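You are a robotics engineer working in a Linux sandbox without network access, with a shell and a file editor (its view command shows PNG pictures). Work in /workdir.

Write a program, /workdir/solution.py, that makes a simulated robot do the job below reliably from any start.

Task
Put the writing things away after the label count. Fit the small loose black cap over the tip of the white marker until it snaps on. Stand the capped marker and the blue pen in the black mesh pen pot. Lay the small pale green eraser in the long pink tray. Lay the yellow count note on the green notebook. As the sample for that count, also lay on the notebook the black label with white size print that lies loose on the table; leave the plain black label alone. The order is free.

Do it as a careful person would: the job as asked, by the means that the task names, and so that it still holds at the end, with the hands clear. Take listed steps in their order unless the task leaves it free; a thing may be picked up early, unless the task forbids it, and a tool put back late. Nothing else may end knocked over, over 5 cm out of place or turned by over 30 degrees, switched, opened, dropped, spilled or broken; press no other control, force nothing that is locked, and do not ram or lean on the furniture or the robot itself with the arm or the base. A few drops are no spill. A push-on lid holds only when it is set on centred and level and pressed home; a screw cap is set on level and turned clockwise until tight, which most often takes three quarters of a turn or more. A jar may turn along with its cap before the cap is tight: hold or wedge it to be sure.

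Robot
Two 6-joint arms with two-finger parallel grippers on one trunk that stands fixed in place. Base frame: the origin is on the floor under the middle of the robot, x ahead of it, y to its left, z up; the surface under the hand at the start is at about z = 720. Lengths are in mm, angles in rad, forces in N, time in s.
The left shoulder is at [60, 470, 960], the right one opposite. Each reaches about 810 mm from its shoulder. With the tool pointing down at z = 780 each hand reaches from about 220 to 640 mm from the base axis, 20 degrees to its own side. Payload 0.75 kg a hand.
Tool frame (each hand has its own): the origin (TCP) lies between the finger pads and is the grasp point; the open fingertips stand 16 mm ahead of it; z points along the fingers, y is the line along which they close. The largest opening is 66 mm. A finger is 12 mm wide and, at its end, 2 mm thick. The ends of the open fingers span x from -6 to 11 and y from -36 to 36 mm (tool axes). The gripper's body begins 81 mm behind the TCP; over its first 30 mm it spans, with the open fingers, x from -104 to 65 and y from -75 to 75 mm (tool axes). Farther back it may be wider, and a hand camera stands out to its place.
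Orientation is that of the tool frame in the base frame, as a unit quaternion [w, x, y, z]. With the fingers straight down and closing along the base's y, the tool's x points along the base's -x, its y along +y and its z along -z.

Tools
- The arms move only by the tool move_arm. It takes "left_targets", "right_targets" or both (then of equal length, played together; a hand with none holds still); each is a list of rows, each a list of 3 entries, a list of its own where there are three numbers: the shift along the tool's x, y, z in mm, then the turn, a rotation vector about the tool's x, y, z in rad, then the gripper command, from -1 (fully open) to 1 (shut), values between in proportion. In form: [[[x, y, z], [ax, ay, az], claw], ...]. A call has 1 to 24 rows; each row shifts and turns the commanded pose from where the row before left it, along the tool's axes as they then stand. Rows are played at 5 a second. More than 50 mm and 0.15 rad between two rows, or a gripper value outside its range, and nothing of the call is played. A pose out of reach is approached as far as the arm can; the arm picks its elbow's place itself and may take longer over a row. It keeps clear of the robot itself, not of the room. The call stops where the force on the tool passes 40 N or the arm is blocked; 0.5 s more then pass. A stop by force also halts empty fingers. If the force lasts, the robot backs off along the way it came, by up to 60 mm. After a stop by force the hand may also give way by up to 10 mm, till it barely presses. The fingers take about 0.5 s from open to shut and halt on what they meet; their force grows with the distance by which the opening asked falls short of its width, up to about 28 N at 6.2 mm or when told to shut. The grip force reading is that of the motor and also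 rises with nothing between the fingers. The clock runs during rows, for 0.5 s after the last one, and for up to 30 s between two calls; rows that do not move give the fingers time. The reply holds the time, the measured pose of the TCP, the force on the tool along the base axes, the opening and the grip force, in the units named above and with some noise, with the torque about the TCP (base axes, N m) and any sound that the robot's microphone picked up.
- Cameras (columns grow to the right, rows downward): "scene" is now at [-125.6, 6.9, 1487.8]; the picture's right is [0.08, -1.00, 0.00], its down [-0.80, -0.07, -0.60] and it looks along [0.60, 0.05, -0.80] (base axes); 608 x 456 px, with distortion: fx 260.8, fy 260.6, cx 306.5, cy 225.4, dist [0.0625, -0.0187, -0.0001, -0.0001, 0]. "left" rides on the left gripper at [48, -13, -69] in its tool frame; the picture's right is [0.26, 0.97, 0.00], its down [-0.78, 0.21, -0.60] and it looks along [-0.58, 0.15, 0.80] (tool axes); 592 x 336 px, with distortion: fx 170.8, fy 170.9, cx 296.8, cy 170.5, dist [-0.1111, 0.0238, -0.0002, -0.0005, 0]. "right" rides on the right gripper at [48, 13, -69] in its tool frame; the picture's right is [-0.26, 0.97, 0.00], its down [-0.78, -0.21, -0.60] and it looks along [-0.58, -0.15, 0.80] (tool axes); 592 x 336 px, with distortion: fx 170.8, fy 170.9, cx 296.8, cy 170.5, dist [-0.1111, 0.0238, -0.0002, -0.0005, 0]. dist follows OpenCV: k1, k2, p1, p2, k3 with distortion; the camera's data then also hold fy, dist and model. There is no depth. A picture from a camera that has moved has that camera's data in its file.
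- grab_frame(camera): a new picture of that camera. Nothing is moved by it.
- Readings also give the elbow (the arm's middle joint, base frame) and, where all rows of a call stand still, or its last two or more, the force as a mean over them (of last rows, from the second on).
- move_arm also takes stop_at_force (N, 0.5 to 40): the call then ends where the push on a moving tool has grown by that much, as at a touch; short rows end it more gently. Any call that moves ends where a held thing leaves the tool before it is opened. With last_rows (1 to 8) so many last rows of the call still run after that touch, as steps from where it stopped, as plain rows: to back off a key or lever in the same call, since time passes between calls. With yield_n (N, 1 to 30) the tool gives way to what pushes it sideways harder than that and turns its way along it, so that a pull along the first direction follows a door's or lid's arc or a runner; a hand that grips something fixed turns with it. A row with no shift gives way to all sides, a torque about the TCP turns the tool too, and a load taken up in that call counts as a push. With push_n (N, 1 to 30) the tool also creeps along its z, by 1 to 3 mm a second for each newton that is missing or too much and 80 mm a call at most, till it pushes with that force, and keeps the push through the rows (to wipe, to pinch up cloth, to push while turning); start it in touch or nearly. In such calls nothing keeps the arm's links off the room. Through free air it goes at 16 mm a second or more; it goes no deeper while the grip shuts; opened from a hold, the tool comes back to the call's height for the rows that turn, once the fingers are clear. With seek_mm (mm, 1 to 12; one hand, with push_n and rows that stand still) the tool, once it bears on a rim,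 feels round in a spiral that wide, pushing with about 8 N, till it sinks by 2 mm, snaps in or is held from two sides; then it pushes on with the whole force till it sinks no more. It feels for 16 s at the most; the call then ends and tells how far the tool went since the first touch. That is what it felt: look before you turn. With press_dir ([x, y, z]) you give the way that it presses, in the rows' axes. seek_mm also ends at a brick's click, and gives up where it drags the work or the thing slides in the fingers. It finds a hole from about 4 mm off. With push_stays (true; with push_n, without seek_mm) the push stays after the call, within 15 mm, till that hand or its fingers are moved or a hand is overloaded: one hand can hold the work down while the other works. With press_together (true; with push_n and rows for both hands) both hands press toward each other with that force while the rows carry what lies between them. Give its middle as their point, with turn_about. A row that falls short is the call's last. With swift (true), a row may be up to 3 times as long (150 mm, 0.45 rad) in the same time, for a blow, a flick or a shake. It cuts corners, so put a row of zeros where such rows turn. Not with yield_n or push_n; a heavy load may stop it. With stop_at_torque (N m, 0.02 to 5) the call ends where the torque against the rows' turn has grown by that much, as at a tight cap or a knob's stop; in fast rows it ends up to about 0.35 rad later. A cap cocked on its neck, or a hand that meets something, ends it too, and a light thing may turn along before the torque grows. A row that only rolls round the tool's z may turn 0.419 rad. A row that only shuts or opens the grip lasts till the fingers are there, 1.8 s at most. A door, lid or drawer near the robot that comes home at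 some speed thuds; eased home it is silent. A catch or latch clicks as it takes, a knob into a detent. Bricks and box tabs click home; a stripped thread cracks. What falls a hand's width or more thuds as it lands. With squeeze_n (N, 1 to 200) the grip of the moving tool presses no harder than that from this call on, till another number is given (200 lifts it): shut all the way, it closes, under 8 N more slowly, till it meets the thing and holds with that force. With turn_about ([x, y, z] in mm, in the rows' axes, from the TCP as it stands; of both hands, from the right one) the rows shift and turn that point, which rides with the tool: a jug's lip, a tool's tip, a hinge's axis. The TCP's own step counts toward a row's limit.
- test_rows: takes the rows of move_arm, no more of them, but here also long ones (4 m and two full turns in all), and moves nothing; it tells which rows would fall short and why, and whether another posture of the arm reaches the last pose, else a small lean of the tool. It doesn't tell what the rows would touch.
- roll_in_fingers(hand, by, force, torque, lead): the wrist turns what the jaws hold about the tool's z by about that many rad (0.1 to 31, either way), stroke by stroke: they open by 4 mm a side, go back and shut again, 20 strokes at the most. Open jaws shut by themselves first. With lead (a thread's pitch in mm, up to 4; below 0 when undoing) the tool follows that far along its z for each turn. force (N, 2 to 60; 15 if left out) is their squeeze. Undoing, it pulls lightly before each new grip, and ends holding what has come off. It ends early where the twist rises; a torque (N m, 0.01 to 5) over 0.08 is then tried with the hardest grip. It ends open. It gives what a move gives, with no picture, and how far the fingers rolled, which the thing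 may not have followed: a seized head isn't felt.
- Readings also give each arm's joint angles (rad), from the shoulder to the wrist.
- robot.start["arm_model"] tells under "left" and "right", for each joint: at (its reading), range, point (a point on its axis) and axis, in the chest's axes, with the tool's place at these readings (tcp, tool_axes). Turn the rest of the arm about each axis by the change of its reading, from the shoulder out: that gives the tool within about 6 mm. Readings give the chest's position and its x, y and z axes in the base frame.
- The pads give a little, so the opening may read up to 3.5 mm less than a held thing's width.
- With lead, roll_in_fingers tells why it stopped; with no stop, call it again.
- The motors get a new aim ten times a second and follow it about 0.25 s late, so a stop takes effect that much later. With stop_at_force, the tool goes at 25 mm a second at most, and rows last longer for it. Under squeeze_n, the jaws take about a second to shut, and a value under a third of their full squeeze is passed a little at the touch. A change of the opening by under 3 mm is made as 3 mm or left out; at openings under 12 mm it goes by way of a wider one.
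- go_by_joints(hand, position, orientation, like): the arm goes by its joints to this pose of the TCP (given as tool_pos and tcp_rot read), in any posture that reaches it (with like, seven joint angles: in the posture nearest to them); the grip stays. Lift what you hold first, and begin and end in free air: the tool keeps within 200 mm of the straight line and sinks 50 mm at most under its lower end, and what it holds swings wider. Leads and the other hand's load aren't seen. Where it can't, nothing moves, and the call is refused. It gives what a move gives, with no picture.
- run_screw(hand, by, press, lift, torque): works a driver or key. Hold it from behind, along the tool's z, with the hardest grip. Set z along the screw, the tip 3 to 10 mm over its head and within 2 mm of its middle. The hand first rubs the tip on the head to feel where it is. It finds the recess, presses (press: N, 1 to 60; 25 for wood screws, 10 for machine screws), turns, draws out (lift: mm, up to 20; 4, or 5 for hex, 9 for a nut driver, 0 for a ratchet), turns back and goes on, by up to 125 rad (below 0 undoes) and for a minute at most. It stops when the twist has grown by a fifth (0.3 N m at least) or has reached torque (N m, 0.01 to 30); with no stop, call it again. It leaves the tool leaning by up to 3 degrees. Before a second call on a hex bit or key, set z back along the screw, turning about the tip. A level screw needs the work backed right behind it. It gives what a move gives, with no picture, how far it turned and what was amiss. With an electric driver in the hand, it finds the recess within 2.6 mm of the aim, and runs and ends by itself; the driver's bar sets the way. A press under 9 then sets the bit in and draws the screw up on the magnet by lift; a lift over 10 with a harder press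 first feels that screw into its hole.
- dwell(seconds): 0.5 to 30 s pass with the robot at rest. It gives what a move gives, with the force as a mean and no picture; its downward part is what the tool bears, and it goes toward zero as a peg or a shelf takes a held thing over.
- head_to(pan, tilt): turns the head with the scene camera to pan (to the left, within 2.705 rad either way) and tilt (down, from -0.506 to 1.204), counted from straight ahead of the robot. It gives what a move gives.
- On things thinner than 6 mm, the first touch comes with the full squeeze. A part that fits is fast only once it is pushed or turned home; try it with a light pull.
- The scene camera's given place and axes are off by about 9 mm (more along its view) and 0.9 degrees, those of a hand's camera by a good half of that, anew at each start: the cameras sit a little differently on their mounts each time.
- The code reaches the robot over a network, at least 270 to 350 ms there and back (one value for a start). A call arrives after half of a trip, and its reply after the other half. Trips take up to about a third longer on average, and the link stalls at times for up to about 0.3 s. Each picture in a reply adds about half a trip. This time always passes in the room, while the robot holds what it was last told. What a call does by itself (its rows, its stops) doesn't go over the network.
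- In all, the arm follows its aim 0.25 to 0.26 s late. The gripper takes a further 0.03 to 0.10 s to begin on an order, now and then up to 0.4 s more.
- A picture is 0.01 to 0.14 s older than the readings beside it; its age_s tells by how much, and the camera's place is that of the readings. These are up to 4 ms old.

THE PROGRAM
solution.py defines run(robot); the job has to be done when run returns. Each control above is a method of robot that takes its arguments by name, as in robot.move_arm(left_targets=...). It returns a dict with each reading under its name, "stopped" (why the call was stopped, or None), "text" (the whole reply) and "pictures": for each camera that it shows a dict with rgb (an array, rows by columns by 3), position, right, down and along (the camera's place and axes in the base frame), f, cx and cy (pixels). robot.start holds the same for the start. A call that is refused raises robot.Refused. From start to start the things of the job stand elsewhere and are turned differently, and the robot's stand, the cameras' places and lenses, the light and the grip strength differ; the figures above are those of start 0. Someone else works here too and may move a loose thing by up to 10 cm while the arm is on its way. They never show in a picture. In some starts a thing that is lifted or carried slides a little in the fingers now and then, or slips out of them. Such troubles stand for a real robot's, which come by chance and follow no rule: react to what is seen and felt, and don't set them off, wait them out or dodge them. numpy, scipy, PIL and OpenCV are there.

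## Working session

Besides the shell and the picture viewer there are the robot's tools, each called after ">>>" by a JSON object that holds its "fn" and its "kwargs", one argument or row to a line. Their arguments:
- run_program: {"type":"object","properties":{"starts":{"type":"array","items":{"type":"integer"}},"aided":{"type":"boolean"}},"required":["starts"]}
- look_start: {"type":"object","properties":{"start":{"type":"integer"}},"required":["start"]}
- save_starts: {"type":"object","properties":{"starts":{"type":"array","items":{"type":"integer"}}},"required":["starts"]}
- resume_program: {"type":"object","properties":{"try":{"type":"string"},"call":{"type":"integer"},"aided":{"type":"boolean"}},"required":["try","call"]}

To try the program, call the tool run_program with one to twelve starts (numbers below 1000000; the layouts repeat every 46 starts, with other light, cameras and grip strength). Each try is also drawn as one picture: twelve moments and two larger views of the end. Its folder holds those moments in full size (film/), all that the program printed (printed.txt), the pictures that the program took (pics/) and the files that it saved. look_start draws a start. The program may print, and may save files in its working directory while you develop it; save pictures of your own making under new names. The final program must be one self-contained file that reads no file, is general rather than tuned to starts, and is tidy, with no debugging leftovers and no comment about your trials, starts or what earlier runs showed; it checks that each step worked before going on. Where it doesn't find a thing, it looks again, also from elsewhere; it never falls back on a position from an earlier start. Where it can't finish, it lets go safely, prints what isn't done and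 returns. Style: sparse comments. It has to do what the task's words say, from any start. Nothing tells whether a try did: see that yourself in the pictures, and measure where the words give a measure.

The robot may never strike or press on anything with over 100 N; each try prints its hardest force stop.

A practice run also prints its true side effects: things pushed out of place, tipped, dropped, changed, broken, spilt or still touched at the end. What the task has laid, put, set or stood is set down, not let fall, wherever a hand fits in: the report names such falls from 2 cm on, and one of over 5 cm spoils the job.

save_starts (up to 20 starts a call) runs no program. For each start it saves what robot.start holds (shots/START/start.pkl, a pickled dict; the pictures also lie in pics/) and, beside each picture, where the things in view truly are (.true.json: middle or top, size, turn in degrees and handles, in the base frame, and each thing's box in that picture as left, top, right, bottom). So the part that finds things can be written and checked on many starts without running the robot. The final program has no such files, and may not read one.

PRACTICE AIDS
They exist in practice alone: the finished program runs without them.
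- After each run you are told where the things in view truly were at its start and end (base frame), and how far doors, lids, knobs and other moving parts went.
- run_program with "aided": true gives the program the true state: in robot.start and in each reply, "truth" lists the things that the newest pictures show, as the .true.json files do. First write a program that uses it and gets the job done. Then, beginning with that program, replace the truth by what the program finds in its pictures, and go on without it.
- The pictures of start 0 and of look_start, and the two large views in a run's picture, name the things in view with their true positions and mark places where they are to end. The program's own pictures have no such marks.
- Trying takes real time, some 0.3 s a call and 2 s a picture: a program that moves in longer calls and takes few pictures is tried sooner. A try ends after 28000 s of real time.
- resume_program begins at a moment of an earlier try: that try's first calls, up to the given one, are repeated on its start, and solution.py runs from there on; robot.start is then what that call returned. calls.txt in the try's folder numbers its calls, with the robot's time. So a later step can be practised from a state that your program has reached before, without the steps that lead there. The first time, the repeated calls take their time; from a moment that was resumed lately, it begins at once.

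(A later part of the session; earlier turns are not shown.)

```bash
cd /workdir && sed -n 1,330p src/p6_jobs.py
```

```text
# ---------------------------------------------------------------- the jobs

SHEETS = {"note": 37.0, "label": 19.5}  # the opening that bows each just enough to hold it
ROUND = np.radians(np.arange(0, 360, 30))
SEAT = 54.5  # the middle of the fitted cap, along the marker


class Tidy(Desk):
    """The steps of the job."""

    def __init__(self, robot):
        super().__init__(robot)
        self.done, self.capped, self.printed = set(), False, False
        self.rested, self.sweeps = {}, 0

    # -------- taking stock

    def take_stock(self, views=None):
        """Find everything afresh, and note what is where it belongs."""
        views = views or self.sweep()
        before, self.things, self.done = self.things, {}, set()
        for kind in FIXTURES:
            self.note(kind, self.find(kind, views, upright=kind == "pot") or before.get(kind))
        loose = {}
        for kind in ["pen", "note", "eraser", "label"] + (["capped marker"] if self.capped else ["marker", "cap"]):
            if all(not arm.load or arm.load.kind != kind for arm in self.arms):
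                loose[kind], placed = self.loose(kind, views), self.put_away(kind, views)
                if placed and (not loose[kind] or placed.merit > loose[kind].merit - 0.1):
                    del loose[kind]
                    self.things[kind] = placed
                    self.done.add(kind)
        for kind in sorted(filter(loose.get, loose), key=lambda kind: -loose[kind].merit):
            taken = any(norm(thing.p - loose[kind].p) < 25 for thing in self.things.values())
            self.note(kind, self.loose(kind, views) if taken else loose[kind])

    def note(self, kind, thing):
        if thing:
            self.things[kind] = thing

    def sweep(self):
        self.sweeps += 1
        for arm in self.arms:
            self.park(arm)
        views = [self.look()]
        for arm in self.arms:
            for place in SURVEY:
                with contextlib.suppress(Blocked):
                    self.visit(arm, np.add(place, (0, 0, 45 if arm.load else 30, (0, 20, -20)[self.sweeps % 3], 0, 0)))
                    views.append(self.look(arm))
            self.park(arm)
        return views

    def loose(self, kind, views):
        found = [self.find(kind, views)]
        if kind == "cap":
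            found.append(self.find(kind, views, upright=True))
        if not any(found) and "notebook" in self.things:
            found.append(self.on_notebook(kind, views))
        return max(filter(None, found), key=lambda thing: thing.merit + 0.1 * thing.axis[2], default=None)

    def put_away(self, kind, views):
        """The thing, if the views show it where it belongs."""
        if kind in ("pen", "capped marker") and "pot" in self.things:
            return self.in_pot(kind, views)
        if kind == "eraser" and "tray" in self.things:
            tray = self.things["tray"]
            thing = self.find(kind, views, around(tray.p, 215), TABLE + 4, ignore=["tray"])
            return thing if thing and np.all(abs((thing.p - tray.p) @ tray.R)[:2] < tray.high[:2] - 7) else None
        if kind in SHEETS and "notebook" in self.things:
            return self.on_notebook(kind, views, Thing(kind, Z).high[0])

    def on_notebook(self, kind, views, margin=0.0):
        book = self.things["notebook"]
        thing = self.find(kind, views, around(book.p, 125), book.bottom + 13, ignore=["notebook"])
        return thing if thing and np.all(abs((thing.p - book.p) @ book.R)[:2] < book.high[:2] - margin) else None

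    def in_pot(self, kind, views):
        """The stick, if its colour shows along a line from the pot's floor to its rim."""
        pot, model = self.things["pot"], Thing(kind, Z)
        colour, part = model.parts[0]
        places = np.linspace(part[:, 0].min() + 8, part[:, 0].max() - 3, 16) - model.low[0]
        rng, best = np.random.default_rng(0), np.zeros((1, 4))
        for spread in (25, 10, 5, 2.5, 1):
            ends = (best[rng.integers(len(best), size=3000)] + rng.normal(0, spread, (3000, 4))).reshape(-1, 2, 2)
            ends /= np.maximum(np.linalg.norm(ends, axis=-1, keepdims=True) / 34, 1)
            feet = at_height(pot.p, TABLE + 4) + np.c_[ends[:, 0], np.zeros(3000)]
            axes = np.c_[ends[:, 1] - ends[:, 0], np.full(3000, 94)]
            axes /= np.linalg.norm(axes, axis=1)[:, None]
            score = top_view(views, feet[:, None] + places[:, None] * axes[:, None], [colour]).mean(1)
            best = ends.reshape(-1, 4)[np.argsort(-score)[:10]]
        k = score.argmax()
        thing = model.at(feet[k] - model.low[0] * axes[k], frame(axes[k], X))
        thing.match = thing.score = float(score[k])
        return thing if score[k] > 0.3 else None

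    def need(self, *kinds):
        for kind in kinds:
            if kind not in self.things:
                raise Trouble(f"the {kind} wasn't found")
        return self.things[kinds[0]]

    def confirm(self, kind, arm):
        thing = self.put_away(kind, [self.look(arm)])
        if not thing:
            raise Trouble(f"the {kind} isn't seen where it was put")
        self.things[kind] = thing
        self.done.add(kind)

    # -------- picking up and setting down

    def holding(self, arm):
        if arm.load.kind not in SHEETS:
            return 4.5 < arm.width < 27
        p, R = arm.pose()
        view = arm.look()
        view.clear[:] = 1
        between = p + corners((-4, 0, 4), (-3, 0, 3), (-4, -8))[None] @ R.T
        return top_view([view], between, arm.load.parts[0][:1]).mean() > 0.5

    def pick(self, arm, kind, grips, width=34):
        self.choose(arm, grips(self.need(kind)), width, [kind], alone=True)
        self.make_way(arm)
        p, R = self.approach(arm, kind, grips, width)
        self.lower(arm, p, R)
        if kind in SHEETS:
            arm.press(-6 * Z)
            arm.fingers(SHEETS[kind], steps=4)
        else:
            arm.fingers(0)
        thing = self.things.pop(kind)
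        self.rested[kind] = thing.R
        arm.hold(thing)
        if kind not in SHEETS:
            arm.load = arm.load.at(arm.load.p * [1, 0, 1], turn_onto(arm.load.axis, unit(
                arm.load.axis * ([1, 0, 1] if abs(arm.load.axis[1]) < 0.7 else [0, 1, 0]))) @ arm.load.R)
        arm.lift_off()
        self.check(arm, arm.line(p + 30 * Z, R, step=10))
        if not self.holding(arm):
            raise Trouble(f"the {kind} wasn't gripped")

    def make_way(self, arm):
        self.park(self.other(arm))

    def release_width(self, arm):
        return 2 * arm.load.high[0] + 8 if arm.load.kind in SHEETS else min(arm.width + 11, OPEN)

    def set_down(self, arm, targets, onto=None, rise=35.0):
        """Carry the load to the best of some targets, look at what it goes onto, and let it go there."""
        def options():
            for cost, target in targets():
                p, R = arm.pose_for(target)
                yield cost + 6 * np.arccos(-R[2, 2]), p, R

        kind, width = arm.load.kind, self.release_width(arm)
        for _ in range(4):
            p, R = self.choose(arm, options(), width, [onto], [rise * Z])
            self.travel(arm, p + rise * Z, R)
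            if onto is None:
                break
            old, load = self.things[onto], arm.load
            views = [self.look(arm)]
            if not self.holding(arm):
                raise Trouble(f"the {kind} slipped out")
            moved = self.refind(onto, views)
            if onto == "pot":
                self.sight_load(arm, views)
            if moved < (25 if onto == "notebook" else 8):
                p, R = arm.pose_for(load.at(p + R @ load.p + self.things[onto].p - old.p, R @ load.R))
                break
        else:
            raise Trouble(f"the {onto} keeps moving")
        if onto == "pot":
            self.check(arm, arm.line(p + 104 * Z, R, step=12))
            arm.settle(1.5)
        self.check(arm, arm.line(p + 9 * Z, R, step=14))
        arm.settle(1.5, tries=2)
        self.check(arm, arm.line(p, R, step=4, push=0 * Z))
        self.things[kind], arm.load = arm.held(), None
        arm.fingers(width, steps=3)
        arm.lift_off()
        arm.line(p + 55 * Z, R, step=14)

    def sight_load(self, arm, views):
        """See how the load really sits in the fingers; it may have slid or swung."""
        load, views = arm.load, [view.within(*view.hands[arm]) for view in views]
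        grip = load.along((-4 * Z - load.p) @ load.axis)
        freedom = [np.r_[shift, 0, 0, 0] for shift in np.diag((3.0, 0.4, 3.0))]
        freedom += [np.r_[np.cross(turn, load.p - grip), turn] for turn in np.diag((0.025, 0.12, 0.025))]

        def best(turns, slides):
            guesses = [load.at(grip + rot(turn * Y) @ (load.along(slide) - grip), rot(turn * Y) @ load.R)
                       for turn in turns for slide in slides]
            return max((guess.fit(views, np.array(freedom), (9, 6, 4, 2.5)) for guess in guesses),
                       key=lambda fit: fit.match - 0.15 * norm(fit.axis - load.axis) - 0.002 * norm(fit.p - load.p))

        fit = best((0, -0.15, 0.15), (0,))
        if fit.match < 0.6:
            fit = best(np.linspace(-1.2, 1.2, 13), (0, -10, 10))
        if fit.match < 0.3:
            raise Trouble(f"the {load.kind} isn't seen in the fingers")
        arm.load = fit
        return fit.match

    def spots(self, step=20):
        return grid(max(self.near + 60, 240), self.back - 40, -330, 330, step).reshape(-1, 3)

    def gap(self, points, ignore=()):
        """Room on the table around these points."""
        return np.min([thing.distance(points + 2 * Z) for thing in self.obstacles(ignore)], 0)

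    def lay_down(self, arm, for_arm=None):
        """Set the load on a free part of the table, within easy reach of an arm."""
        kind, for_arm = arm.load.kind, for_arm or arm
        model = arm.load.at(np.zeros(3), self.rested[kind])
        spots = self.spots()

        def targets():
            for turn in ROUND:
                thing = model.at(spots[0], rot(turn * Z) @ model.R)
                ends = np.linspace(-1, 1, 7)[:, None, None] * thing.high[0] * level(thing.axis)
                gaps = self.gap(spots + ends).min(0)
                far = np.linalg.norm(spots - at_height(for_arm.shoulder, TABLE), axis=1)
                costs = 8 * ramp(gaps, 50, 15) + 0.15 * np.maximum(far - 530, 0) + 5 * ramp(spots[:, 0], 300, 240)
                costs += 0.005 * np.linalg.norm(spots - arm.pose()[0], axis=1) + 1 - np.cos(turn)
                for k in np.flatnonzero(gaps > 12):
                    yield costs[k], thing.at(spots[k] + (0.5 - model.bottom) * Z)
        self.set_down(arm, targets)

    def cross_grips(self, thing, places=(0,), pitches=(0, 10, -10, 20, -20, 30, -30)):
        for place in places:
            p = at_height(thing.along(place), thing.bottom + 1.7)
            for cost, p, R in leaning_grips(p, thing.R[:, 1], pitches, (0, 8, -8), 20):
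                yield cost + 0.08 * abs(place), p, R

    def fetch(self, arm, kind, grips):
        """Pick a thing up; if that is too awkward, one hand first moves it to a better place."""
        for _ in range(2):
            with contextlib.suppress(Blocked):
                return self.pick(arm, kind, grips)
            thing = self.need(kind)
            places = np.linspace(-0.45, 0.45, 5) * thing.high[0]
            for mover in sorted(self.arms, key=lambda arm: norm(thing.p - arm.shoulder)):
                with contextlib.suppress(Blocked):
                    if not mover.load:
                        self.pick(mover, kind, self.cap_grips if kind == "cap" else
                                  lambda thing: self.cross_grips(thing, places))
                        break
            else:
                break
            self.lay_down(mover, arm)
        self.pick(arm, kind, grips)

    # -------- eraser

    def eraser(self):
        def grips(eraser):
            yield from self.cross_grips(eraser)
            for cost, p, R in self.cross_grips(eraser.at(eraser.p, rot(np.pi / 2 * Z) @ eraser.R)):
                yield cost + 6, p, R

        def targets():
            tray = self.things["tray"]
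            rested = self.rested["eraser"]
            for place, turn, tilt in itertools.product(np.arange(-180, 181, 20), ROUND, (0, 0.15, -0.15)):
                R = rot((bearing(tray.axis) - bearing(rested[:, 0]) + turn) * Z) @ rested
                p = at_height(tray.along(place), TABLE + 8.5 + 9 * abs(tilt))
                yield (3 * abs(np.sin(turn)) + 20 * abs(tilt) + 0.003 * norm(p - self.right.pose()[0]),
                       self.right.load.at(p, rot(tilt * tray.axis) @ R))

        self.need("eraser", "tray")
        self.fetch(self.right, "eraser", grips)
        self.set_down(self.right, targets, "tray")
        self.confirm("eraser", self.right)

    # -------- note and label

    def bow_grips(self, sheet):
        for k in range(2 if sheet.kind == "note" else 1):
            yield from leaning_grips(at_height(sheet.p, sheet.bottom + 2), sheet.R[:, k], (0, 7, -7, 14, -14))

    def approach(self, arm, kind, *args, **options):
        pose = super().approach(arm, kind, *args, **options)
        if kind == "label" and not self.printed:
            label = self.things.pop(kind)
            face = label.p + grid(-11, 11.5, -4.5, 5, 0.5, 0) @ label.R.T
            blue = self.last_view.sample(face, self.last_view.light)[..., 2]
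            self.printed = np.percentile(blue, 97) > 1.35 * np.median(blue)
            if not self.printed:
                self.leave.append(label)
                raise Trouble("this label is the plain one")
            self.things[kind] = label
        return pose

    def slide(self, kind):
        """Slide a sheet with the fingertips toward where the left hand can take it."""
        sheet = self.things[kind]
        size, width = sheet.high[0] + 4, round(sheet.high[0] * 0.8)
        room = self.clearance(self.left, 2 * size, [kind], alone=True)

        def awkward(p):
            gap = max(room(p, R) for cost, p, R in self.bow_grips(sheet.at(p)) if cost == 0)
            return max(0, norm(level(p - self.left.shoulder)) - 550) + 3 * np.clip(25 - gap, 0, 35)

        def touches(sheet):
            for yaw, lean in itertools.product(ROUND, (0, 10, 20, 30, -10, -20, -30)):
                p, closing = at_height(sheet.p, TABLE + 2.5), rot(yaw * Z) @ sheet.axis
                for cost, p, R in leaning_grips(p, closing, [lean], both_ways=False):
                    yield cost + abs(np.sin(yaw)), p, R

        goals = self.spots()
        goals = goals[np.linalg.norm(goals - sheet.p, axis=1) < 260]
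        ways = np.linspace(at_height(sheet.p, TABLE), goals, 20)[3:]
        goals = goals[self.gap(ways, [kind]).min(0) > min(size + 8, self.gap(sheet.p, [kind]) - 2)]
        now = awkward(sheet.p)
        ranked = sorted((awkward(p) + 0.08 * norm(p - sheet.p), k) for k, p in enumerate(goals))
        arms = sorted(self.arms, key=lambda arm: norm(sheet.p - arm.shoulder))
        for (cost, k), arm in itertools.product(ranked[:12] + ranked[12::5], arms):
            shift = level(goals[k] - sheet.p)
            if cost > now - 8:
                break
            try:
                self.choose(arm, touches(sheet), width, [kind], (42 * Z, shift), alone=True)
            except Blocked:
                continue
            self.make_way(arm)
            p, R = self.approach(arm, kind, touches, width, via=[shift])
            if norm(self.things[kind].p - sheet.p) < 10:
                self.lower(arm, p, R)
                arm.press(-7 * Z)
                self.check(arm, arm.line(p + shift - Z, R, step=9, push=-7 * Z))
```

```bash
cd /workdir && sed -n 330,620p src/p6_jobs.py
```

```text
                self.check(arm, arm.line(p + shift - Z, R, step=9, push=-7 * Z))
                self.things[kind] = self.things[kind].at(self.things[kind].p + level(arm.pose()[0] - p))
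                arm.lift_off()
                arm.line(p + shift + 42 * Z, R)
                self.refind(kind, [self.look(arm)])
            return
        raise Blocked(f"there is no way to slide the {kind}")

    def sheet(self, kind):
        def targets():
            book, load = self.things["notebook"], self.left.load
            for x, y in itertools.product(np.arange(-36, 37, 18), np.arange(-60, 61, 20)):
                p = at_height(book.p + book.R @ [x, y, 0], book.bottom + 13 + 1.3)
                apart = self.gap(p, [kind, "notebook"]) - load.high[0]
                for turn in ROUND * (apart > 10):
                    yield (0.02 * np.hypot(x, y) + 8 * ramp(apart, 30, 10) + 1 - np.cos(turn) + 99 * (apart <= 10),
                           load.at(p, rot(turn * Z) @ self.rested[kind]))

        width = 2 * self.need(kind, "notebook").high[0] + 7
        for _ in range(5):
            with contextlib.suppress(Blocked):
                self.pick(self.left, kind, self.bow_grips, width)
                break
            self.slide(kind)
        else:
            raise Trouble(f"the {kind} didn't slide")
        self.set_down(self.left, targets, "notebook")
        self.confirm(kind, self.left)

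    # -------- marker and pen

    def offering_grips(self, stick):
        """Grips that leave the stick's front end free and in sight of the hand's camera."""
        for back in (46, 52):
            for cost, p, R in self.cross_grips(stick, [stick.high[0] - back], (0, 10, -10, 20, -20)):
                if R[:, 0] @ stick.axis > 0:
                    yield cost + 0.2 * (back - 46) - 4 * R[:, 2] @ stick.axis, p, R

    def cap_grips(self, cap):
        if abs(cap.axis[2]) < 0.9:
            yield from self.cross_grips(cap, pitches=(0, 10, -10, 20, -20))
            return
        for yaw, pitch, roll in itertools.product(ROUND, (0, 8, -8, 16, -16, 24, -24), (0, 6, -6)):
            for cost, p, R in leaning_grips(cap.p, heading(yaw), [pitch], [roll], both_ways=False):
                yield cost + 5 * np.cos(yaw) ** 2, cap.p + 1.5 * Z, R

    def right_poses(self, place):
        """Poses of the right hand with its load on the axis of the left hand's stick."""
        stick, across = self.left.held(), self.left.pose()[1][:, 2]
        for roll in np.r_[ROUND, ROUND + 0.26]:
            p, R = self.right.pose_for(self.right.load.at(stick.along(place), stick.R @ rot(roll * X)))
            if R[2, 2] < -0.45:
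                yield 5 * (1 - abs(R[:, 1] @ across)) + 2 * R[2, 2], p, R

    def meet(self, place, width):
        """Hold the stick out, and bring the right hand's load onto its axis short of a place."""
        left, right = self.arms
        if abs(right.load.axis[2]) > 0.7:
            axes = [rot(turn * Z) @ unit([0, -1, up]) for turn in (0, 0.4, -0.4) for up in (1.0, 1.4)]
        else:
            axes = [rot(turn * Z) @ unit([way, 0, 0.1]) for turn in (0, 0.3, -0.3) for way in (1, -1)]
        x = (self.near + self.back) / 2 - 20
        for (dx, y, z), axis in itertools.product(((0, 20, 855), (0, 70, 885), (40, 20, 900), (-30, -20, 930)), axes):
            end = np.array([max(x, 320) + dx, y, z])
            options = []
            for roll in np.r_[ROUND, ROUND + 0.26]:
                p, R = left.pose_for(left.load.at(end - left.load.high[0] * axis, frame(axis, Z) @ rot(roll * X)))
                if R[2, 2] < -0.4:
                    options.append((4 * norm(R[:, 2] - unit([0, -1, -1])), p, R))
            with contextlib.suppress(Blocked):
                self.make_way(left)
                self.travel(left, *self.choose(left, options, OPEN * 0.6, via=[-20 * axis]))
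                left.settle(2.0, tries=1)
                self.sight_load(left, [self.look(left)])
                axis = left.held().axis
                p, R = self.choose(right, self.right_poses(place), width, via=[80 * axis], bare=True)
                self.travel(right, p + 80 * axis, R)
                return
        raise Blocked("the hands find no place to meet")

    def line_up(self, place, step=12.0, aside=0.0, **options):
        """Put the right hand's load on the stick's axis at a place, keeping its roll."""
        stick, load = self.left.held(), self.right.held(self.right.goal)
        spot = stick.along(place) + aside * self.left.pose()[1][:, 1]
        p, R = self.right.pose_for(load.at(spot, turn_onto(load.axis, stick.axis) @ load.R))
        self.check(self.right, self.right.line(p, R, step=step, **options))

    def apart(self):
        """Where the right hand's load is: along the stick, and off its axis."""
        stick, load = self.left.held(), self.right.held()
        offset = stick.R.T @ (load.along(load.low[0]) - stick.p)
        return offset[0] - load.low[0], norm(offset[1:])

    def press_together(self, force, neutral):
        rows = {}
        for arm, aim, sign in zip(self.arms, neutral, (1, -1)):
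            aims = list(np.linspace(arm.aim, aim + arm.leaning(sign * force, aim), 4)[[1, 2, 3, 3]])
            rows[arm.side + "_targets"], arm.aim = arm.rows(aims, [arm.opening] * 4), aims[-1]
        reply = self.robot.move_arm(**rows)
        for arm in self.arms:
            arm.take(reply)
            if reply["stopped"]:
                arm.aim = arm.q.copy()
                arm.resync()
        self.check(self.right, reply["stopped"])

    def push_cap_home(self):
        left, right = self.arms
        self.line_up(SEAT + 39)
        for _ in range(3):
            right.settle(0.6, slack=left.held().axis)
            views = [self.look(arm) for arm in self.arms]
            for arm in self.arms:
                if self.sight_load(arm, views) < 0.2 or not self.holding(arm):
                    raise Trouble(f"the {arm.load.kind} isn't seen in the fingers")
            log("apart", self.apart())
            if self.apart()[1] < 1.0:
                break
            self.line_up(SEAT + 39, step=4)
        self.line_up(SEAT + 27, step=4)
        right.settle(0.6, slack=left.held().axis)
        right.snapped = False
        for place in (SEAT + 14, SEAT + 2):
            self.line_up(place, step=4, push=0 * Z)
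            left.take(right.reply)
            log("in", self.apart())
        neutral, axis = [arm.aim.copy() for arm in self.arms], left.held().axis
        for force in range(4, 33, 3):
            depth = self.apart()[0] - SEAT
            if right.snapped or depth < -9 or depth > 8 and force > 8:
                break
            self.press_together(force * axis, neutral)
            log("push", force, self.apart(), right.snapped)
        self.press_together(0 * axis, neutral)
        if not right.snapped:
            before = self.apart()[0]
            self.line_up(before + 16, step=3, push=0 * Z)
            left.take(right.reply)
            if self.apart()[0] - before > 5:
                self.line_up(SEAT + 55)
                return False
        return True

    def cap_marker(self):
        left, right = self.arms
        self.need("marker", "cap")
        self.fetch(left, "marker", self.offering_grips)
        self.fetch(right, "cap", self.cap_grips)
        for attempt in range(4):
            if attempt == 0 or abs(right.load.axis[2]) < 0.7:
                self.meet(SEAT, right.width)
            if self.push_cap_home():
                break
            if abs(right.load.axis[2]) < 0.7:  # it was lying, so either end may be the open one
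                right.load = right.load.at(right.load.p, right.load.R @ rot(np.pi * Z))
        else:
            raise Trouble("the cap doesn't snap on")
        self.capped, self.rested["capped marker"] = True, self.rested["marker"]
        left.load = Thing("capped marker", left.load.p, left.load.R)
        if abs(right.load.axis[2]) > 0.9:
            right.hold(left.held())
            self.withdraw(left)
        else:
            self.withdraw(right)

    def withdraw(self, arm):
        """Let go of what the other hand holds too."""
        arm.load = None
        arm.fingers(40)
        arm.resync()
        p, R = arm.pose()
        self.check(arm, arm.line(p - 60 * R[:, 2], R, step=12))

    def hand_over(self):
        """The right hand takes the stick by its front end, in line with the fingers."""
        left, right = self.arms
        right.load, right.opening = left.load.at((left.load.high[0] - 20) * Z, frame(-Z, X)), 34
        try:
            self.meet(0, 34)
            self.line_up(34)
            right.settle(1.0, slack=left.held().axis)
            if self.sight_load(left, [self.look(arm) for arm in self.arms]) < 0.2:
                raise Trouble(f"the {left.load.kind} isn't seen in the fingers")
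            self.line_up(0, step=8)
            right.settle(0.8, slack=left.held().axis)
            right.fingers(0)
            left.take(right.reply)
            if not self.holding(right) or not self.holding(left):
                raise Trouble(f"the {left.load.kind} wasn't handed over")
        except (Trouble, self.robot.Refused):
            self.withdraw(right)
            raise
        right.hold(left.held())
        self.withdraw(left)

    def stick(self, kind):
        left, right = self.arms

        def targets():
            pot, load = self.things["pot"], right.load
            others = [self.things[name] for name in self.done & {"pen", "capped marker"}]
            for way, roll in itertools.product(map(heading, ROUND), ROUND):
                axis = unit(Z + 0.13 * way)
                thing = load.at(at_height(pot.p, TABLE + 3) + 12 * way - load.low[0] * axis, frame(axis, way) @ rot(roll * X))
                shaft = np.linspace(thing.along(load.low[0]), thing.along(load.high[0]), 8)
                yield sum(30 * ramp(other.distance(shaft).min(), 30, 5) + 5 * way @ unit(level(other.axis))
                          for other in others), thing

        self.need("pot")
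        if kind == "marker" and not self.capped:
            self.cap_marker()
        kind = "capped marker" if kind == "marker" else kind
        if not right.load:
            if not left.load:
                self.fetch(left, kind, self.offering_grips)
            self.hand_over()
        self.sight_load(right, [self.look(arm) for arm in self.arms])
        self.make_way(right)
        self.set_down(right, targets, "pot", rise=150)
        self.confirm(kind, right)

    # -------- the whole job

    def recover(self):
        """Free both hands and bring them clear."""
        for arm in self.arms[::-1]:
            with contextlib.suppress(Trouble, self.robot.Refused):
                arm.resync()
                if arm.load and not self.holding(arm):
                    arm.load = None
                if not arm.load:
                    arm.fingers(max(arm.width, 30))
                if arm.pose()[0][2] < TABLE + 30:
                    arm.lift_off()
                    arm.line(arm.pose()[0] + 35 * Z)
        for arm in self.arms[::-1]:
            with contextlib.suppress(Trouble, self.robot.Refused):
                if arm.load:
                    self.lay_down(arm)

    def left_to_do(self):
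        return [job for job in ("eraser", "label", "marker", "pen", "note")
                if {"marker": "capped marker"}.get(job, job) not in self.done]

    def work(self):
        failures = collections.Counter()
        self.take_stock(self.survey())
        while self.left_to_do():
            job = min(self.left_to_do(), key=lambda job: failures[job] // 2)
            if self.right.load:
                job = self.right.load.kind.split()[-1]
            if failures[job] >= 10:
                break
            log("job", job)
            try:
                self.eraser() if job == "eraser" else self.sheet(job) if job in SHEETS else self.stick(job)
                if not self.left_to_do():
                    self.take_stock()
                    failures.update(self.left_to_do())
            except (Trouble, self.robot.Refused) as trouble:
                print(f"{job}: {trouble}")
                failures[job] += 2 if isinstance(trouble, Blocked) else 1
                busy = any(arm.load for arm in self.arms)
                self.recover()
                if busy or failures[job] > 2 or not isinstance(trouble, Blocked):
                    self.take_stock()


def log(*words):
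    pass


def run(robot):
    tidy = Tidy(robot)
    try:
        tidy.work()
    except (Trouble, robot.Refused) as trouble:
        print("Stopped:", trouble)
    tidy.recover()
    for arm in tidy.arms:
        with contextlib.suppress(Trouble, robot.Refused):
            tidy.park(arm)
    print("Not done: " + ", ".join(tidy.left_to_do()) if tidy.left_to_do() else "Everything is put away.")
```

```bash
cd /workdir && for f in dev/mk.py dev/full.py dev/dbg.py dev/trace.py dev/t.py dev/off.py dev/fake.py dev/ev.py dev/common.py dev/mont.py; do echo "#### $f"; cat $f; done
```

```text
#### dev/mk.py
import sys,glob,pickle,base64,os
# mk.py [test file] [calibration runs...]
s=''.join(open(f).read() for f in sorted(glob.glob('/workdir/src/p*.py')))
if len(sys.argv)>1:
    s+=open('/workdir/dev/dbg.py').read()
    C=[]
    for r in sys.argv[2:]:
        C.append((pickle.load(open(f'/workdir/runs/{r}/log.pkl','rb'))['start']['left_tool_pos'],pickle.load(open(f'/workdir/dev/{r}.cal','rb'))))
    s+=f"import base64\nCALS=pickle.loads(base64.b64decode({base64.b64encode(pickle.dumps(C))!r}))\n"
    s+=open(sys.argv[1]).read().replace('#TRACE',open('/workdir/dev/trace.py').read())
open('/workdir/solution.py','w').write(s.rstrip()+'\n')
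#### dev/full.py
#TRACE
run0=run
def run(robot):
    ROB[0]=robot=Rec(robot)
    try: run0(robot)
    finally: robot.dump()
_cal=calibrate
def calibrate(arms,views):
    r=_cal(arms,views); log('calib',r)
    pickle.dump({**{a.side:(a.errors,a.mount) for a in arms},'scene':(views[0].p,views[0].R)},open('cal.pkl','wb')); return r
#### dev/dbg.py
import pickle
np.set_printoptions(precision=1,suppress=True,linewidth=200)
def TT(rep):
    return {x['name']+('_top' if 'top' in x else ''):x for x in rep['truth']}
class Rec:
    """records pictures and readings"""
    def __init__(s,r): s._r=r; s.start=r.start; s.Refused=r.Refused; s.log=[]; s.truth=TT(r.start) if 'truth' in r.start else {}
    def __getattr__(s,n):
        def f(**kw):
            rep=getattr(s._r,n)(**kw); s.log.append((n,kw,dict(rep)))
            if rep.get('truth'): s.truth.update(TT(rep))
            return rep
        return f
    def dump(s): pickle.dump(dict(start=dict(s.start),log=s.log),open('log.pkl','wb'))
def loadcal(robot,A):
    c=min(CALS,key=lambda c:norm(np.array(c[0])-robot.start['left_tool_pos']))[1]
    for s,a in A.items(): a.errors,a.mount=c[s]
    return c
def st(a,tag=''):
    p,R=a.pose(); g,G=a.pose(a.goal)
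    ex=[l for l in a.reply['text'].split('\n') if not l.startswith(('time','left_','right_','chest','head','left joints','right joints'))]
    print(tag,a.side[0],'t',a.reply['time'],'p',p,'err',p-g,np.degrees(rotvec(R@G.T)),'F',a.force,'w',a.width,a.grip,*ex)
def tr(robot,n):
    t=robot.truth[n]; print('   ',n,t['centre'],t.get('own_corners',''),t.get('lies_open',''),t.get('tilt',''),t.get('top_z',''))
def sheet(robot,a,n,tag=''):
    a.look(); t=robot.truth[n]; c=np.array(t['own_corners']); e=[norm(c[i]-c[i-1]) for i in range(4)]
    print('   ',tag,t['centre'],'edges',np.array(e),'open',t['lies_open'],'top',t['top_z'],'w',a.width,a.grip)
    k=int(np.argmax(e)); return c.mean(0),bearing(c[k]-c[k-1])
NAMES={'marker':'marker pen','pen':'pen','cap':'marker cap','pot':'pen pot','eraser':'eraser','note':'count note','label':'lone size label','notebook':'notebook','tray':'long pink tray'}
def quick(robot,cls,only=None):
    """desk with stored calibration and true places"""
    d=cls(robot); c=loadcal(robot,{'left':d.left,'right':d.right}); T=robot.truth; d.G=c['gauge']
    for k,n in NAMES.items():
        t=c['truth'][n]; m=resting(k,upright=k in('cap','pot'))
        d.things[k]=m.at(at_height(t['centre']+d.G,m.p[2]),rot(np.radians(t.get('yaw',20)+{'marker':90,'pen':180}.get(k,0))*Z)@m.R)
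    d.near=d.things['note'].p[0]-270; d.back=d.near+325; d.end=500
    d.fence(d.things['note'].p[1]-180)
    return d
def snum(robot): 
    import os; return int(os.getcwd().split('start')[-1].split('_')[0])
#### dev/trace.py
LOG=open('dbg.txt','w'); ROB=[None]; DEPTH=[0]
def log(*w):
    r=ROB[0]; print(f'[{len(r.log)}|{r.log[-1][2].get("time",0) if r.log else 0:.0f}]'+' '*DEPTH[0],*[np.round(x,2) if isinstance(x,(float,tuple,np.ndarray)) else x for x in w],file=LOG,flush=True)
def desc(t):
    if t is None: return 'None'
    s=f'{t.kind} {t.p} yaw {np.degrees(bearing(t.axis)):.0f} up {np.degrees(np.arcsin(np.clip(t.axis[2],-1,1))):.0f} m {t.match:.2f}'
    n=NAMES.get(t.kind.split()[-1]); T=ROB[0].truth
    return s+(f' true {T[n]["centre"]}' if n in T else '')
def wrap(cls,name,pre=None,post=None):
    f=getattr(cls,name)
    def g(s,*a,**k):
        if pre: pre(s,*a,**k)
        DEPTH[0]+=1
        try: r=f(s,*a,**k)
        except Exception as e:
            if pre: log('!!',name,type(e).__name__,e)
            raise
        finally: DEPTH[0]-=1
        if post: post(s,r,*a,**k)
        return r
    setattr(cls,name,g)
def lean(a): return f'{a.side} p {a.pose()[0]} lean {np.degrees(np.arccos(min(1,-a.pose()[1][2,2]))):.0f} w {a.width} g {a.grip} F {a.force}'
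wrap(Tidy,'take_stock',lambda s,*a,**k:log('take_stock'),lambda s,r,*a,**k:[log('  ',desc(t),'DONE'*(n in s.done)) for n,t in s.things.items()])
wrap(Tidy,'refind',None,lambda s,r,kind,*a,**k:log('refind',r,desc(s.things[kind])))
wrap(Tidy,'pick',lambda s,a,k,*x:log('pick',a.side,k),lambda s,r,a,*x:log('picked',lean(a)))
wrap(Tidy,'lower',None,lambda s,r,a,p,*x:log('lowered',lean(a),'miss',a.pose()[0]-p))
wrap(Tidy,'set_down',lambda s,a,*x,**k:log('set_down',a.side,a.load.kind),lambda s,r,a,*x,**k:log('set',lean(a)))
wrap(Tidy,'sight_load',None,lambda s,r,a,*x,**k:log('sight',a.side,r,'in hand',a.load.p,np.round(a.load.axis,3).tolist(),desc(a.held())))
wrap(Tidy,'holding',None,lambda s,r,a:log('holding',a.side,r,a.width))
wrap(Tidy,'confirm',lambda s,k,a:log('confirm',k),lambda s,r,k,a:log('confirmed',desc(s.things[k])))
for n in('slide','meet','hand_over','push_cap_home','recover','withdraw'):
    wrap(Tidy,n,lambda s,*a,n=n,**k:log(n))
wrap(Arm,'send',None,lambda s,r,*a,**k:[log('STOP',s.side,r)] if r else [log('heard',l) for l in s.reply['text'].split('\n') if 'heard' in l])
#### dev/t.py
import re
def run(robot):
    d=quick(Rec(robot),Tidy); a=d.left
    d.park(d.right); d.visit(a,(360,150,900,0,0,0))
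    out=[]
    for y,z in((100,724),(100,765),(250,724),(100,830)):
      for yaw in(0,90,180,-90,135,45):
        for lean in(0,20,-20):
            R=downward(np.radians(yaw-(1 if yaw==180 else 0)*0),np.radians(lean),0); p=np.array([380.,y,z])
            p0,R0=a.forward(a.aim)
            rows=[[(R0.T@(p-R@TIP-p0)).tolist(),rotvec(R0.T@R).tolist(),0],[(R.T@[-300,0,0]).tolist(),[0,0,0],0]]
            t=robot.test_rows(left_targets=rows)['text']; out.append((y,z,yaw,lean,t))
    pickle.dump(out,open('out.pkl','wb')); print(out[0][-1][:600])
#### dev/off.py
import sys,pickle,time,importlib; sys.path.insert(0,'/workdir/dev')
import glob,os
src=''.join(open(f).read() for f in sorted(glob.glob('/workdir/src/p*.py')))
exec(compile(src,'src','exec'))
np.set_printoptions(precision=1,suppress=True,linewidth=200)
class Replay:
    def __init__(s,run):
        D=pickle.load(open(f'/workdir/runs/{run}/log.pkl','rb')); s.start=D['start']; s.log=D['log']; s.truth={}
        for rep in [s.start]+[l[2] for l in s.log]:
            for t in rep.get('truth') or []: s.truth.setdefault(t['name']+('_top' if 'top' in t else ''),t)
    def grab_frame(s,camera): return s.cur
    def views(s,arms):
        out=[]
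        for n,kw,rep in s.log:
            if n=='grab_frame':
                s.cur=rep; c=kw['camera']
                out.append(View(rep['pictures'][c]) if c=='scene' else arms[c].look())
            elif 'left_tool_pos' in rep:
                for a in arms.values(): a.take(rep)
        return out
def lm_err(v,T):
    out=[]
    for n,z in(('lone size label',720.7),('tape tag',721),('stray blank label',720.7)):
        if n not in T: continue
        p=np.mean(T[n]['own_corners'],0) if 'own_corners' in T[n] else np.array(T[n]['centre'])
        if (v.p[2]-720)/norm(p-v.p)<0.55: continue
        G=grid(p[0]-25,p[0]+25,p[1]-25,p[1]+25,.5,z)
        if not v.sees(G).all(): continue
        o=v.sample(G).astype(float); d=np.linalg.norm(o-np.median(o.reshape(-1,3),0),axis=-1); b=(d>0.5*np.percentile(d,97)).astype(np.uint8)
        n_,lab,st,ce=cv2.connectedComponentsWithStats(b); i=1+np.argmax(st[1:,4])
        mo=cv2.moments(cv2.convexHull(np.argwhere(lab==i).astype(np.int32)))
        if 200<mo['m00']/4<600: out.append((n[:4],np.array([mo['m10'],mo['m01']])/mo['m00']*.5-25))
    return out
def calibrated(run,cal=None):
    r=Replay(run); A={s:Arm(r,s) for s in('left','right')}
    c=pickle.load(open(f'/workdir/dev/{cal or run}.cal','rb'))
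    for s,a in A.items(): a.errors,a.mount=c[s]
    V=r.views(A)
    if not cal: V[0].p,V[0].R=c['scene']
    return r,A,V
RUNS=[f'005_start{s}' for s in(0,1,4,9,11,16)]
def gauge(V,T): return np.r_[np.median([e for v in V[1:] for n,e in lm_err(v,T)],0),0]
def overlay(v,things,size=380,pad=14):
    uv=np.vstack([v.project(np.vstack(t.pieces())) for t in things]); c=(uv.min(0)+uv.max(0))/2; h=(uv.max(0)-uv.min(0)).max()/2+pad; s=size/2/h
    M=np.array([[s,0,size/2-s*c[0]],[0,s,size/2-s*c[1]]]); im=cv2.warpAffine(v.rgb[...,::-1],M,(size,size),flags=cv2.INTER_CUBIC)
    for t in things:
        for col,l,here,n in t.outline(v):
            for p in here: cv2.circle(im,tuple(np.int32((M@np.r_[p,1])*8)),8,(0,255,0) if t.kind!='notebook' else (0,0,255),-1,shift=3)
    cv2.putText(im,' '.join(f'{t.kind} {t.match:.2f}' for t in things),(2,12),0,.45,(0,255,255))
    return im
def sheet(ims,cols,name='a'):
    ims=list(ims)+[np.zeros_like(ims[0])]*(-len(ims)%cols)
    cv2.imwrite(f'/workdir/dev/v/{name}.png',np.vstack([np.hstack(ims[i:i+cols]) for i in range(0,len(ims),cols)]))
def RV(run):
    """desk and views by call number (1-based, as in dbg.txt) of a full run"""
    r=Replay(run); d=Tidy(r); c=pickle.load(open(f'/workdir/runs/{run}/cal.pkl','rb')); V={}
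    for a in d.arms: a.errors,a.mount=c[a.side]
    d.head=c['scene']; A={a.side:a for a in d.arms}; T={}
    for i,(n,kw,rep) in enumerate(r.log):
        for t in rep.get('truth') or []: T={**T,t['name']+('_top' if 'top' in t else ''):t}
        if n=='grab_frame':
            r.cur=rep; V[i+1]=v=d.look(A.get(kw['camera'])); v.T=T; v.cam=kw['camera']; v.poses={a.side:a.pose() for a in d.arms}
        elif 'left_tool_pos' in rep:
            for a in d.arms: a.take(rep)
    if c["scene"]: d.measure([v for i,v in V.items() if i<=38])
    return d,V
def full(v,things=(),s=1.0,tag=''):
    im=v.rgb[...,::-1].copy(); im[v.clear==0]=im[v.clear==0]//2+np.uint8([0,0,50])
    im=cv2.resize(im,None,fx=s,fy=s,interpolation=cv2.INTER_CUBIC)
    for t in things:
        for col,l,here,n in t.outline(v):
            for p in here: cv2.circle(im,tuple(np.int32(np.clip((p+.5)*s-.5,-9999,9999)*8)),8,(0,255,0),-1,shift=3)
    cv2.putText(im,tag+' '+' '.join(f'{t.kind} {t.match:.2f}' for t in things),(2,12),0,.45,(0,255,255))
    out=np.zeros((int(336*s),int(592*s),3),np.uint8); h,w=min(im.shape[0],out.shape[0]),min(im.shape[1],out.shape[1]); out[:h,:w]=im[:h,:w]
    return out
def thing(k,p,yaw=0,up=False):
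    m=resting(k,upright=up or k=='pot'); return m.at(at_height(p,p[2] if len(p)>2 else m.p[2]),rot(np.radians(yaw)*Z)@m.R)
def crop(v,things=(),box=(230,10,390,200),s=2,tag=''):
    c=v.clear; v.clear=np.ones_like(c); im=full(v,things,s,''); v.clear=c
    im=im[box[1]*s:box[3]*s,box[0]*s:box[2]*s].copy(); cv2.putText(im,tag,(2,12),0,.45,(0,255,255)); return im
#### dev/fake.py
"""planning-only dry run on the saved layouts with a perfect robot"""
from off import *
from common import load,truth
import traceback
NAMES={'marker':'marker pen','pen':'pen','cap':'marker cap','pot':'pen pot','eraser':'eraser','note':'count note','label':'lone size label','notebook':'notebook','tray':'long pink tray'}
class FR:
    class Refused(Exception): pass
    def __init__(s,n): s.start=load(n)
def send(self,aims,openings=None,**o):
    if openings: self.opening=openings[-1]
    self.aim=aims[-1].copy(); self.q=self.goal.copy(); self.width=max(self.opening,12 if self.opening==0 else 0); CNT[0]+=1; CNT[1]+=len(aims)
CNT=[0,0]
Arm.send=send; Arm.take0=Arm.take
Arm.settle=lambda *a,**k:True
Arm.lift_off=lambda *a,**k:None
Arm.FRICTION=np.zeros((2,6)).tolist()
class F(Tidy):
    def look(s,arm=None): return None
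    def refind(s,*a,**k): return 0
    def holding(s,a): return True
    def sight_load(s,*a,**k): return 1
    def confirm(s,k,a): s.done.add(k); s.ev.append(k[:4]+'!')
    def take_stock(s,v=None): pass
    def survey(s): pass
    def press_together(s,f,n): s.right.snapped=True
    def slide(s,k): Tidy.slide(s,k); s.ev.append('slide')
    def lay_down(s,a,b=None): Tidy.lay_down(s,a,b); s.ev.append('lay-'+a.side[0])
    def pick(s,a,k,*x): Tidy.pick(s,a,k,*x); s.ev.append(f'{a.side[0]}:{k[:4]}{np.degrees(np.arccos(min(1,-a.pose()[1][2,2]))):.0f}')
def setup(n,moved=None):
    T=truth(n); r=FR(n); d=F(r); d.ev=[]; d.printed=True
    for a in d.arms: a.take=lambda r:None; a.q=a.goal=a.aim=a.solve(*station(a,PARK))
    ref=None
    for k,off in(('count note',(0,0)),('lone size label',(40,110)),('marker pen',(36,11)),('marker cap',(161,140)),('tape tag',(-83,100))):
        if k in T: ref=np.array(T[k]['centre'][:2])+off; break
    for k,off in(('count note',(0,0)),('lone size label',(40,110)),('marker pen',(36,11)),('marker cap',(161,140))):
        T.setdefault(k,{'centre':[*(ref-off),720],**({'yaw':-90} if 'marker' in k else {})})
    T.setdefault('long pink tray',{'centre':[ref[0]+26,ref[1]-295,725],'yaw':-90})
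    T.setdefault('pen pot',{'centre':{1:[291,-198,0],5:[330,-260,0],15:[340,-300,0]}.get(n),'yaw':0})
    for k,nm in NAMES.items():
        if nm not in T: print('   missing',nm); continue
        t=T[nm]; m=resting(k,upright=k in('cap','pot'))
        d.things[k]=m.at(at_height(t['centre'],m.p[2]),rot(np.radians(t.get('yaw',20)+{'marker':90,'pen':180}.get(k,0))*Z)@m.R)
    d.near=ref[0]-270; d.back=d.near+325; d.end=500; d.fence(ref[1]-180)
    return d
if __name__=='__main__':
    for n in map(int,sys.argv[1:]):
        d=setup(n); t=time.time(); CNT[:]=0,0
        try: d.work()
        except Exception as e: traceback.print_exc(limit=-3)
        print(n,*d.ev,'LEFT' if d.left_to_do() else '',*d.left_to_do(),CNT,round(time.time()-t),flush=True)
#### dev/ev.py
from off import *
import re
NAMES={'marker':'marker pen','capped marker':'marker pen','pen':'pen','cap':'marker cap','pot':'pen pot','eraser':'eraser','note':'count note','label':'lone size label','notebook':'notebook','tray':'long pink tray'}
def stock_sets(run):
    d,V=RV(run); L=open(f'/workdir/runs/{run}/dbg.txt').read().split('\n'); out=[]
    for a,b in zip(L,L[1:]):
        if a.endswith('take_stock'):
            i,j=[int(re.match(r'\[(\d+)',x)[1]) for x in(a,b)]
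            out.append([v for k,v in V.items() if (i if i<j else 0)<k<=j])
    return d,V,out
def report(d,vs,T,G,tag):
    d.things={}; d.capped=T['marker cap']['centre'][2]>780 if 'marker cap' in T else False
    t=time.time(); d.take_stock(vs); o=[]
    for k in('notebook','tray','pot','pen','capped marker' if d.capped else 'marker','note','cap','eraser','label'):
        if k in d.things and NAMES[k] in T:
            th=d.things[k]; e=norm((th.p-G-T[NAMES[k]]['centre'])[:2]); o.append(f'{k[:5]} {th.merit:.2f}/{e:.0f}'+'D'*(k in d.done)+'!'*(e>9))
        else: o.append(k[:5]+' --')
    print(tag[4:],len(vs),int(d.end),*o,f'{time.time()-t:.0f}s',flush=True)
if __name__=='__main__':
  for run in sys.argv[1:]:
    if run[:3]=='005':
        r,A,V=calibrated(run); d=Tidy(r); d.measure(V); report(d,V,r.truth,gauge(V,r.truth),run); continue
    d,V,S=stock_sets(run); G=gauge(S[0],S[0][-1].T)
    for vs in S[:int(os.environ.get('N',99))]: report(d,vs,vs[-1].T,G,run)
#### dev/common.py
import pickle, json, numpy as np, cv2
def load(s):
    return pickle.load(open(f'/workdir/shots/{s}/start.pkl','rb'))
def truth(s):
    T={}
    for c in ['left','right','scene']:
        for t in json.load(open(f'/workdir/shots/{s}/pics/000_{c}.true.json'))['things']:
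            k=t['name']+('_top' if 'top' in t else '')
            T[k]=t
    return T
#### dev/mont.py
import sys,cv2,numpy as np,glob
# usage: mont.py out cols scale files...  (file may end with @x0,y0,x1,y1)
out,cols,sc=sys.argv[1],int(sys.argv[2]),float(sys.argv[3])
ims=[]
for a in sys.argv[4:]:
    pat,_,crop=a.partition('@')
    for f in sorted(glob.glob(pat)):
        im=cv2.imread(f)
        if crop:
            x0,y0,x1,y1=map(int,crop.split(',')); im=im[y0:y1,x0:x1]
        im=cv2.resize(im,None,fx=sc,fy=sc,interpolation=cv2.INTER_CUBIC if sc>=1 else cv2.INTER_AREA)
        p=f.split('/'); lab=(p[1][-8:]+' ' if len(p)>2 else '')+p[-1][:-4]
        cv2.putText(im,lab,(2,11),0,0.4,(0,255,255),1)
        ims.append(im)
h=max(i.shape[0] for i in ims); w=max(i.shape[1] for i in ims)
rows=-(-len(ims)//cols)
M=np.zeros((rows*h,cols*w,3),np.uint8)
for k,i in enumerate(ims): M[k//cols*h:k//cols*h+i.shape[0],k%cols*w:k%cols*w+i.shape[1]]=i
cv2.imwrite('/workdir/dev/v/'+out+'.png',M); print(M.shape,len(ims))
```

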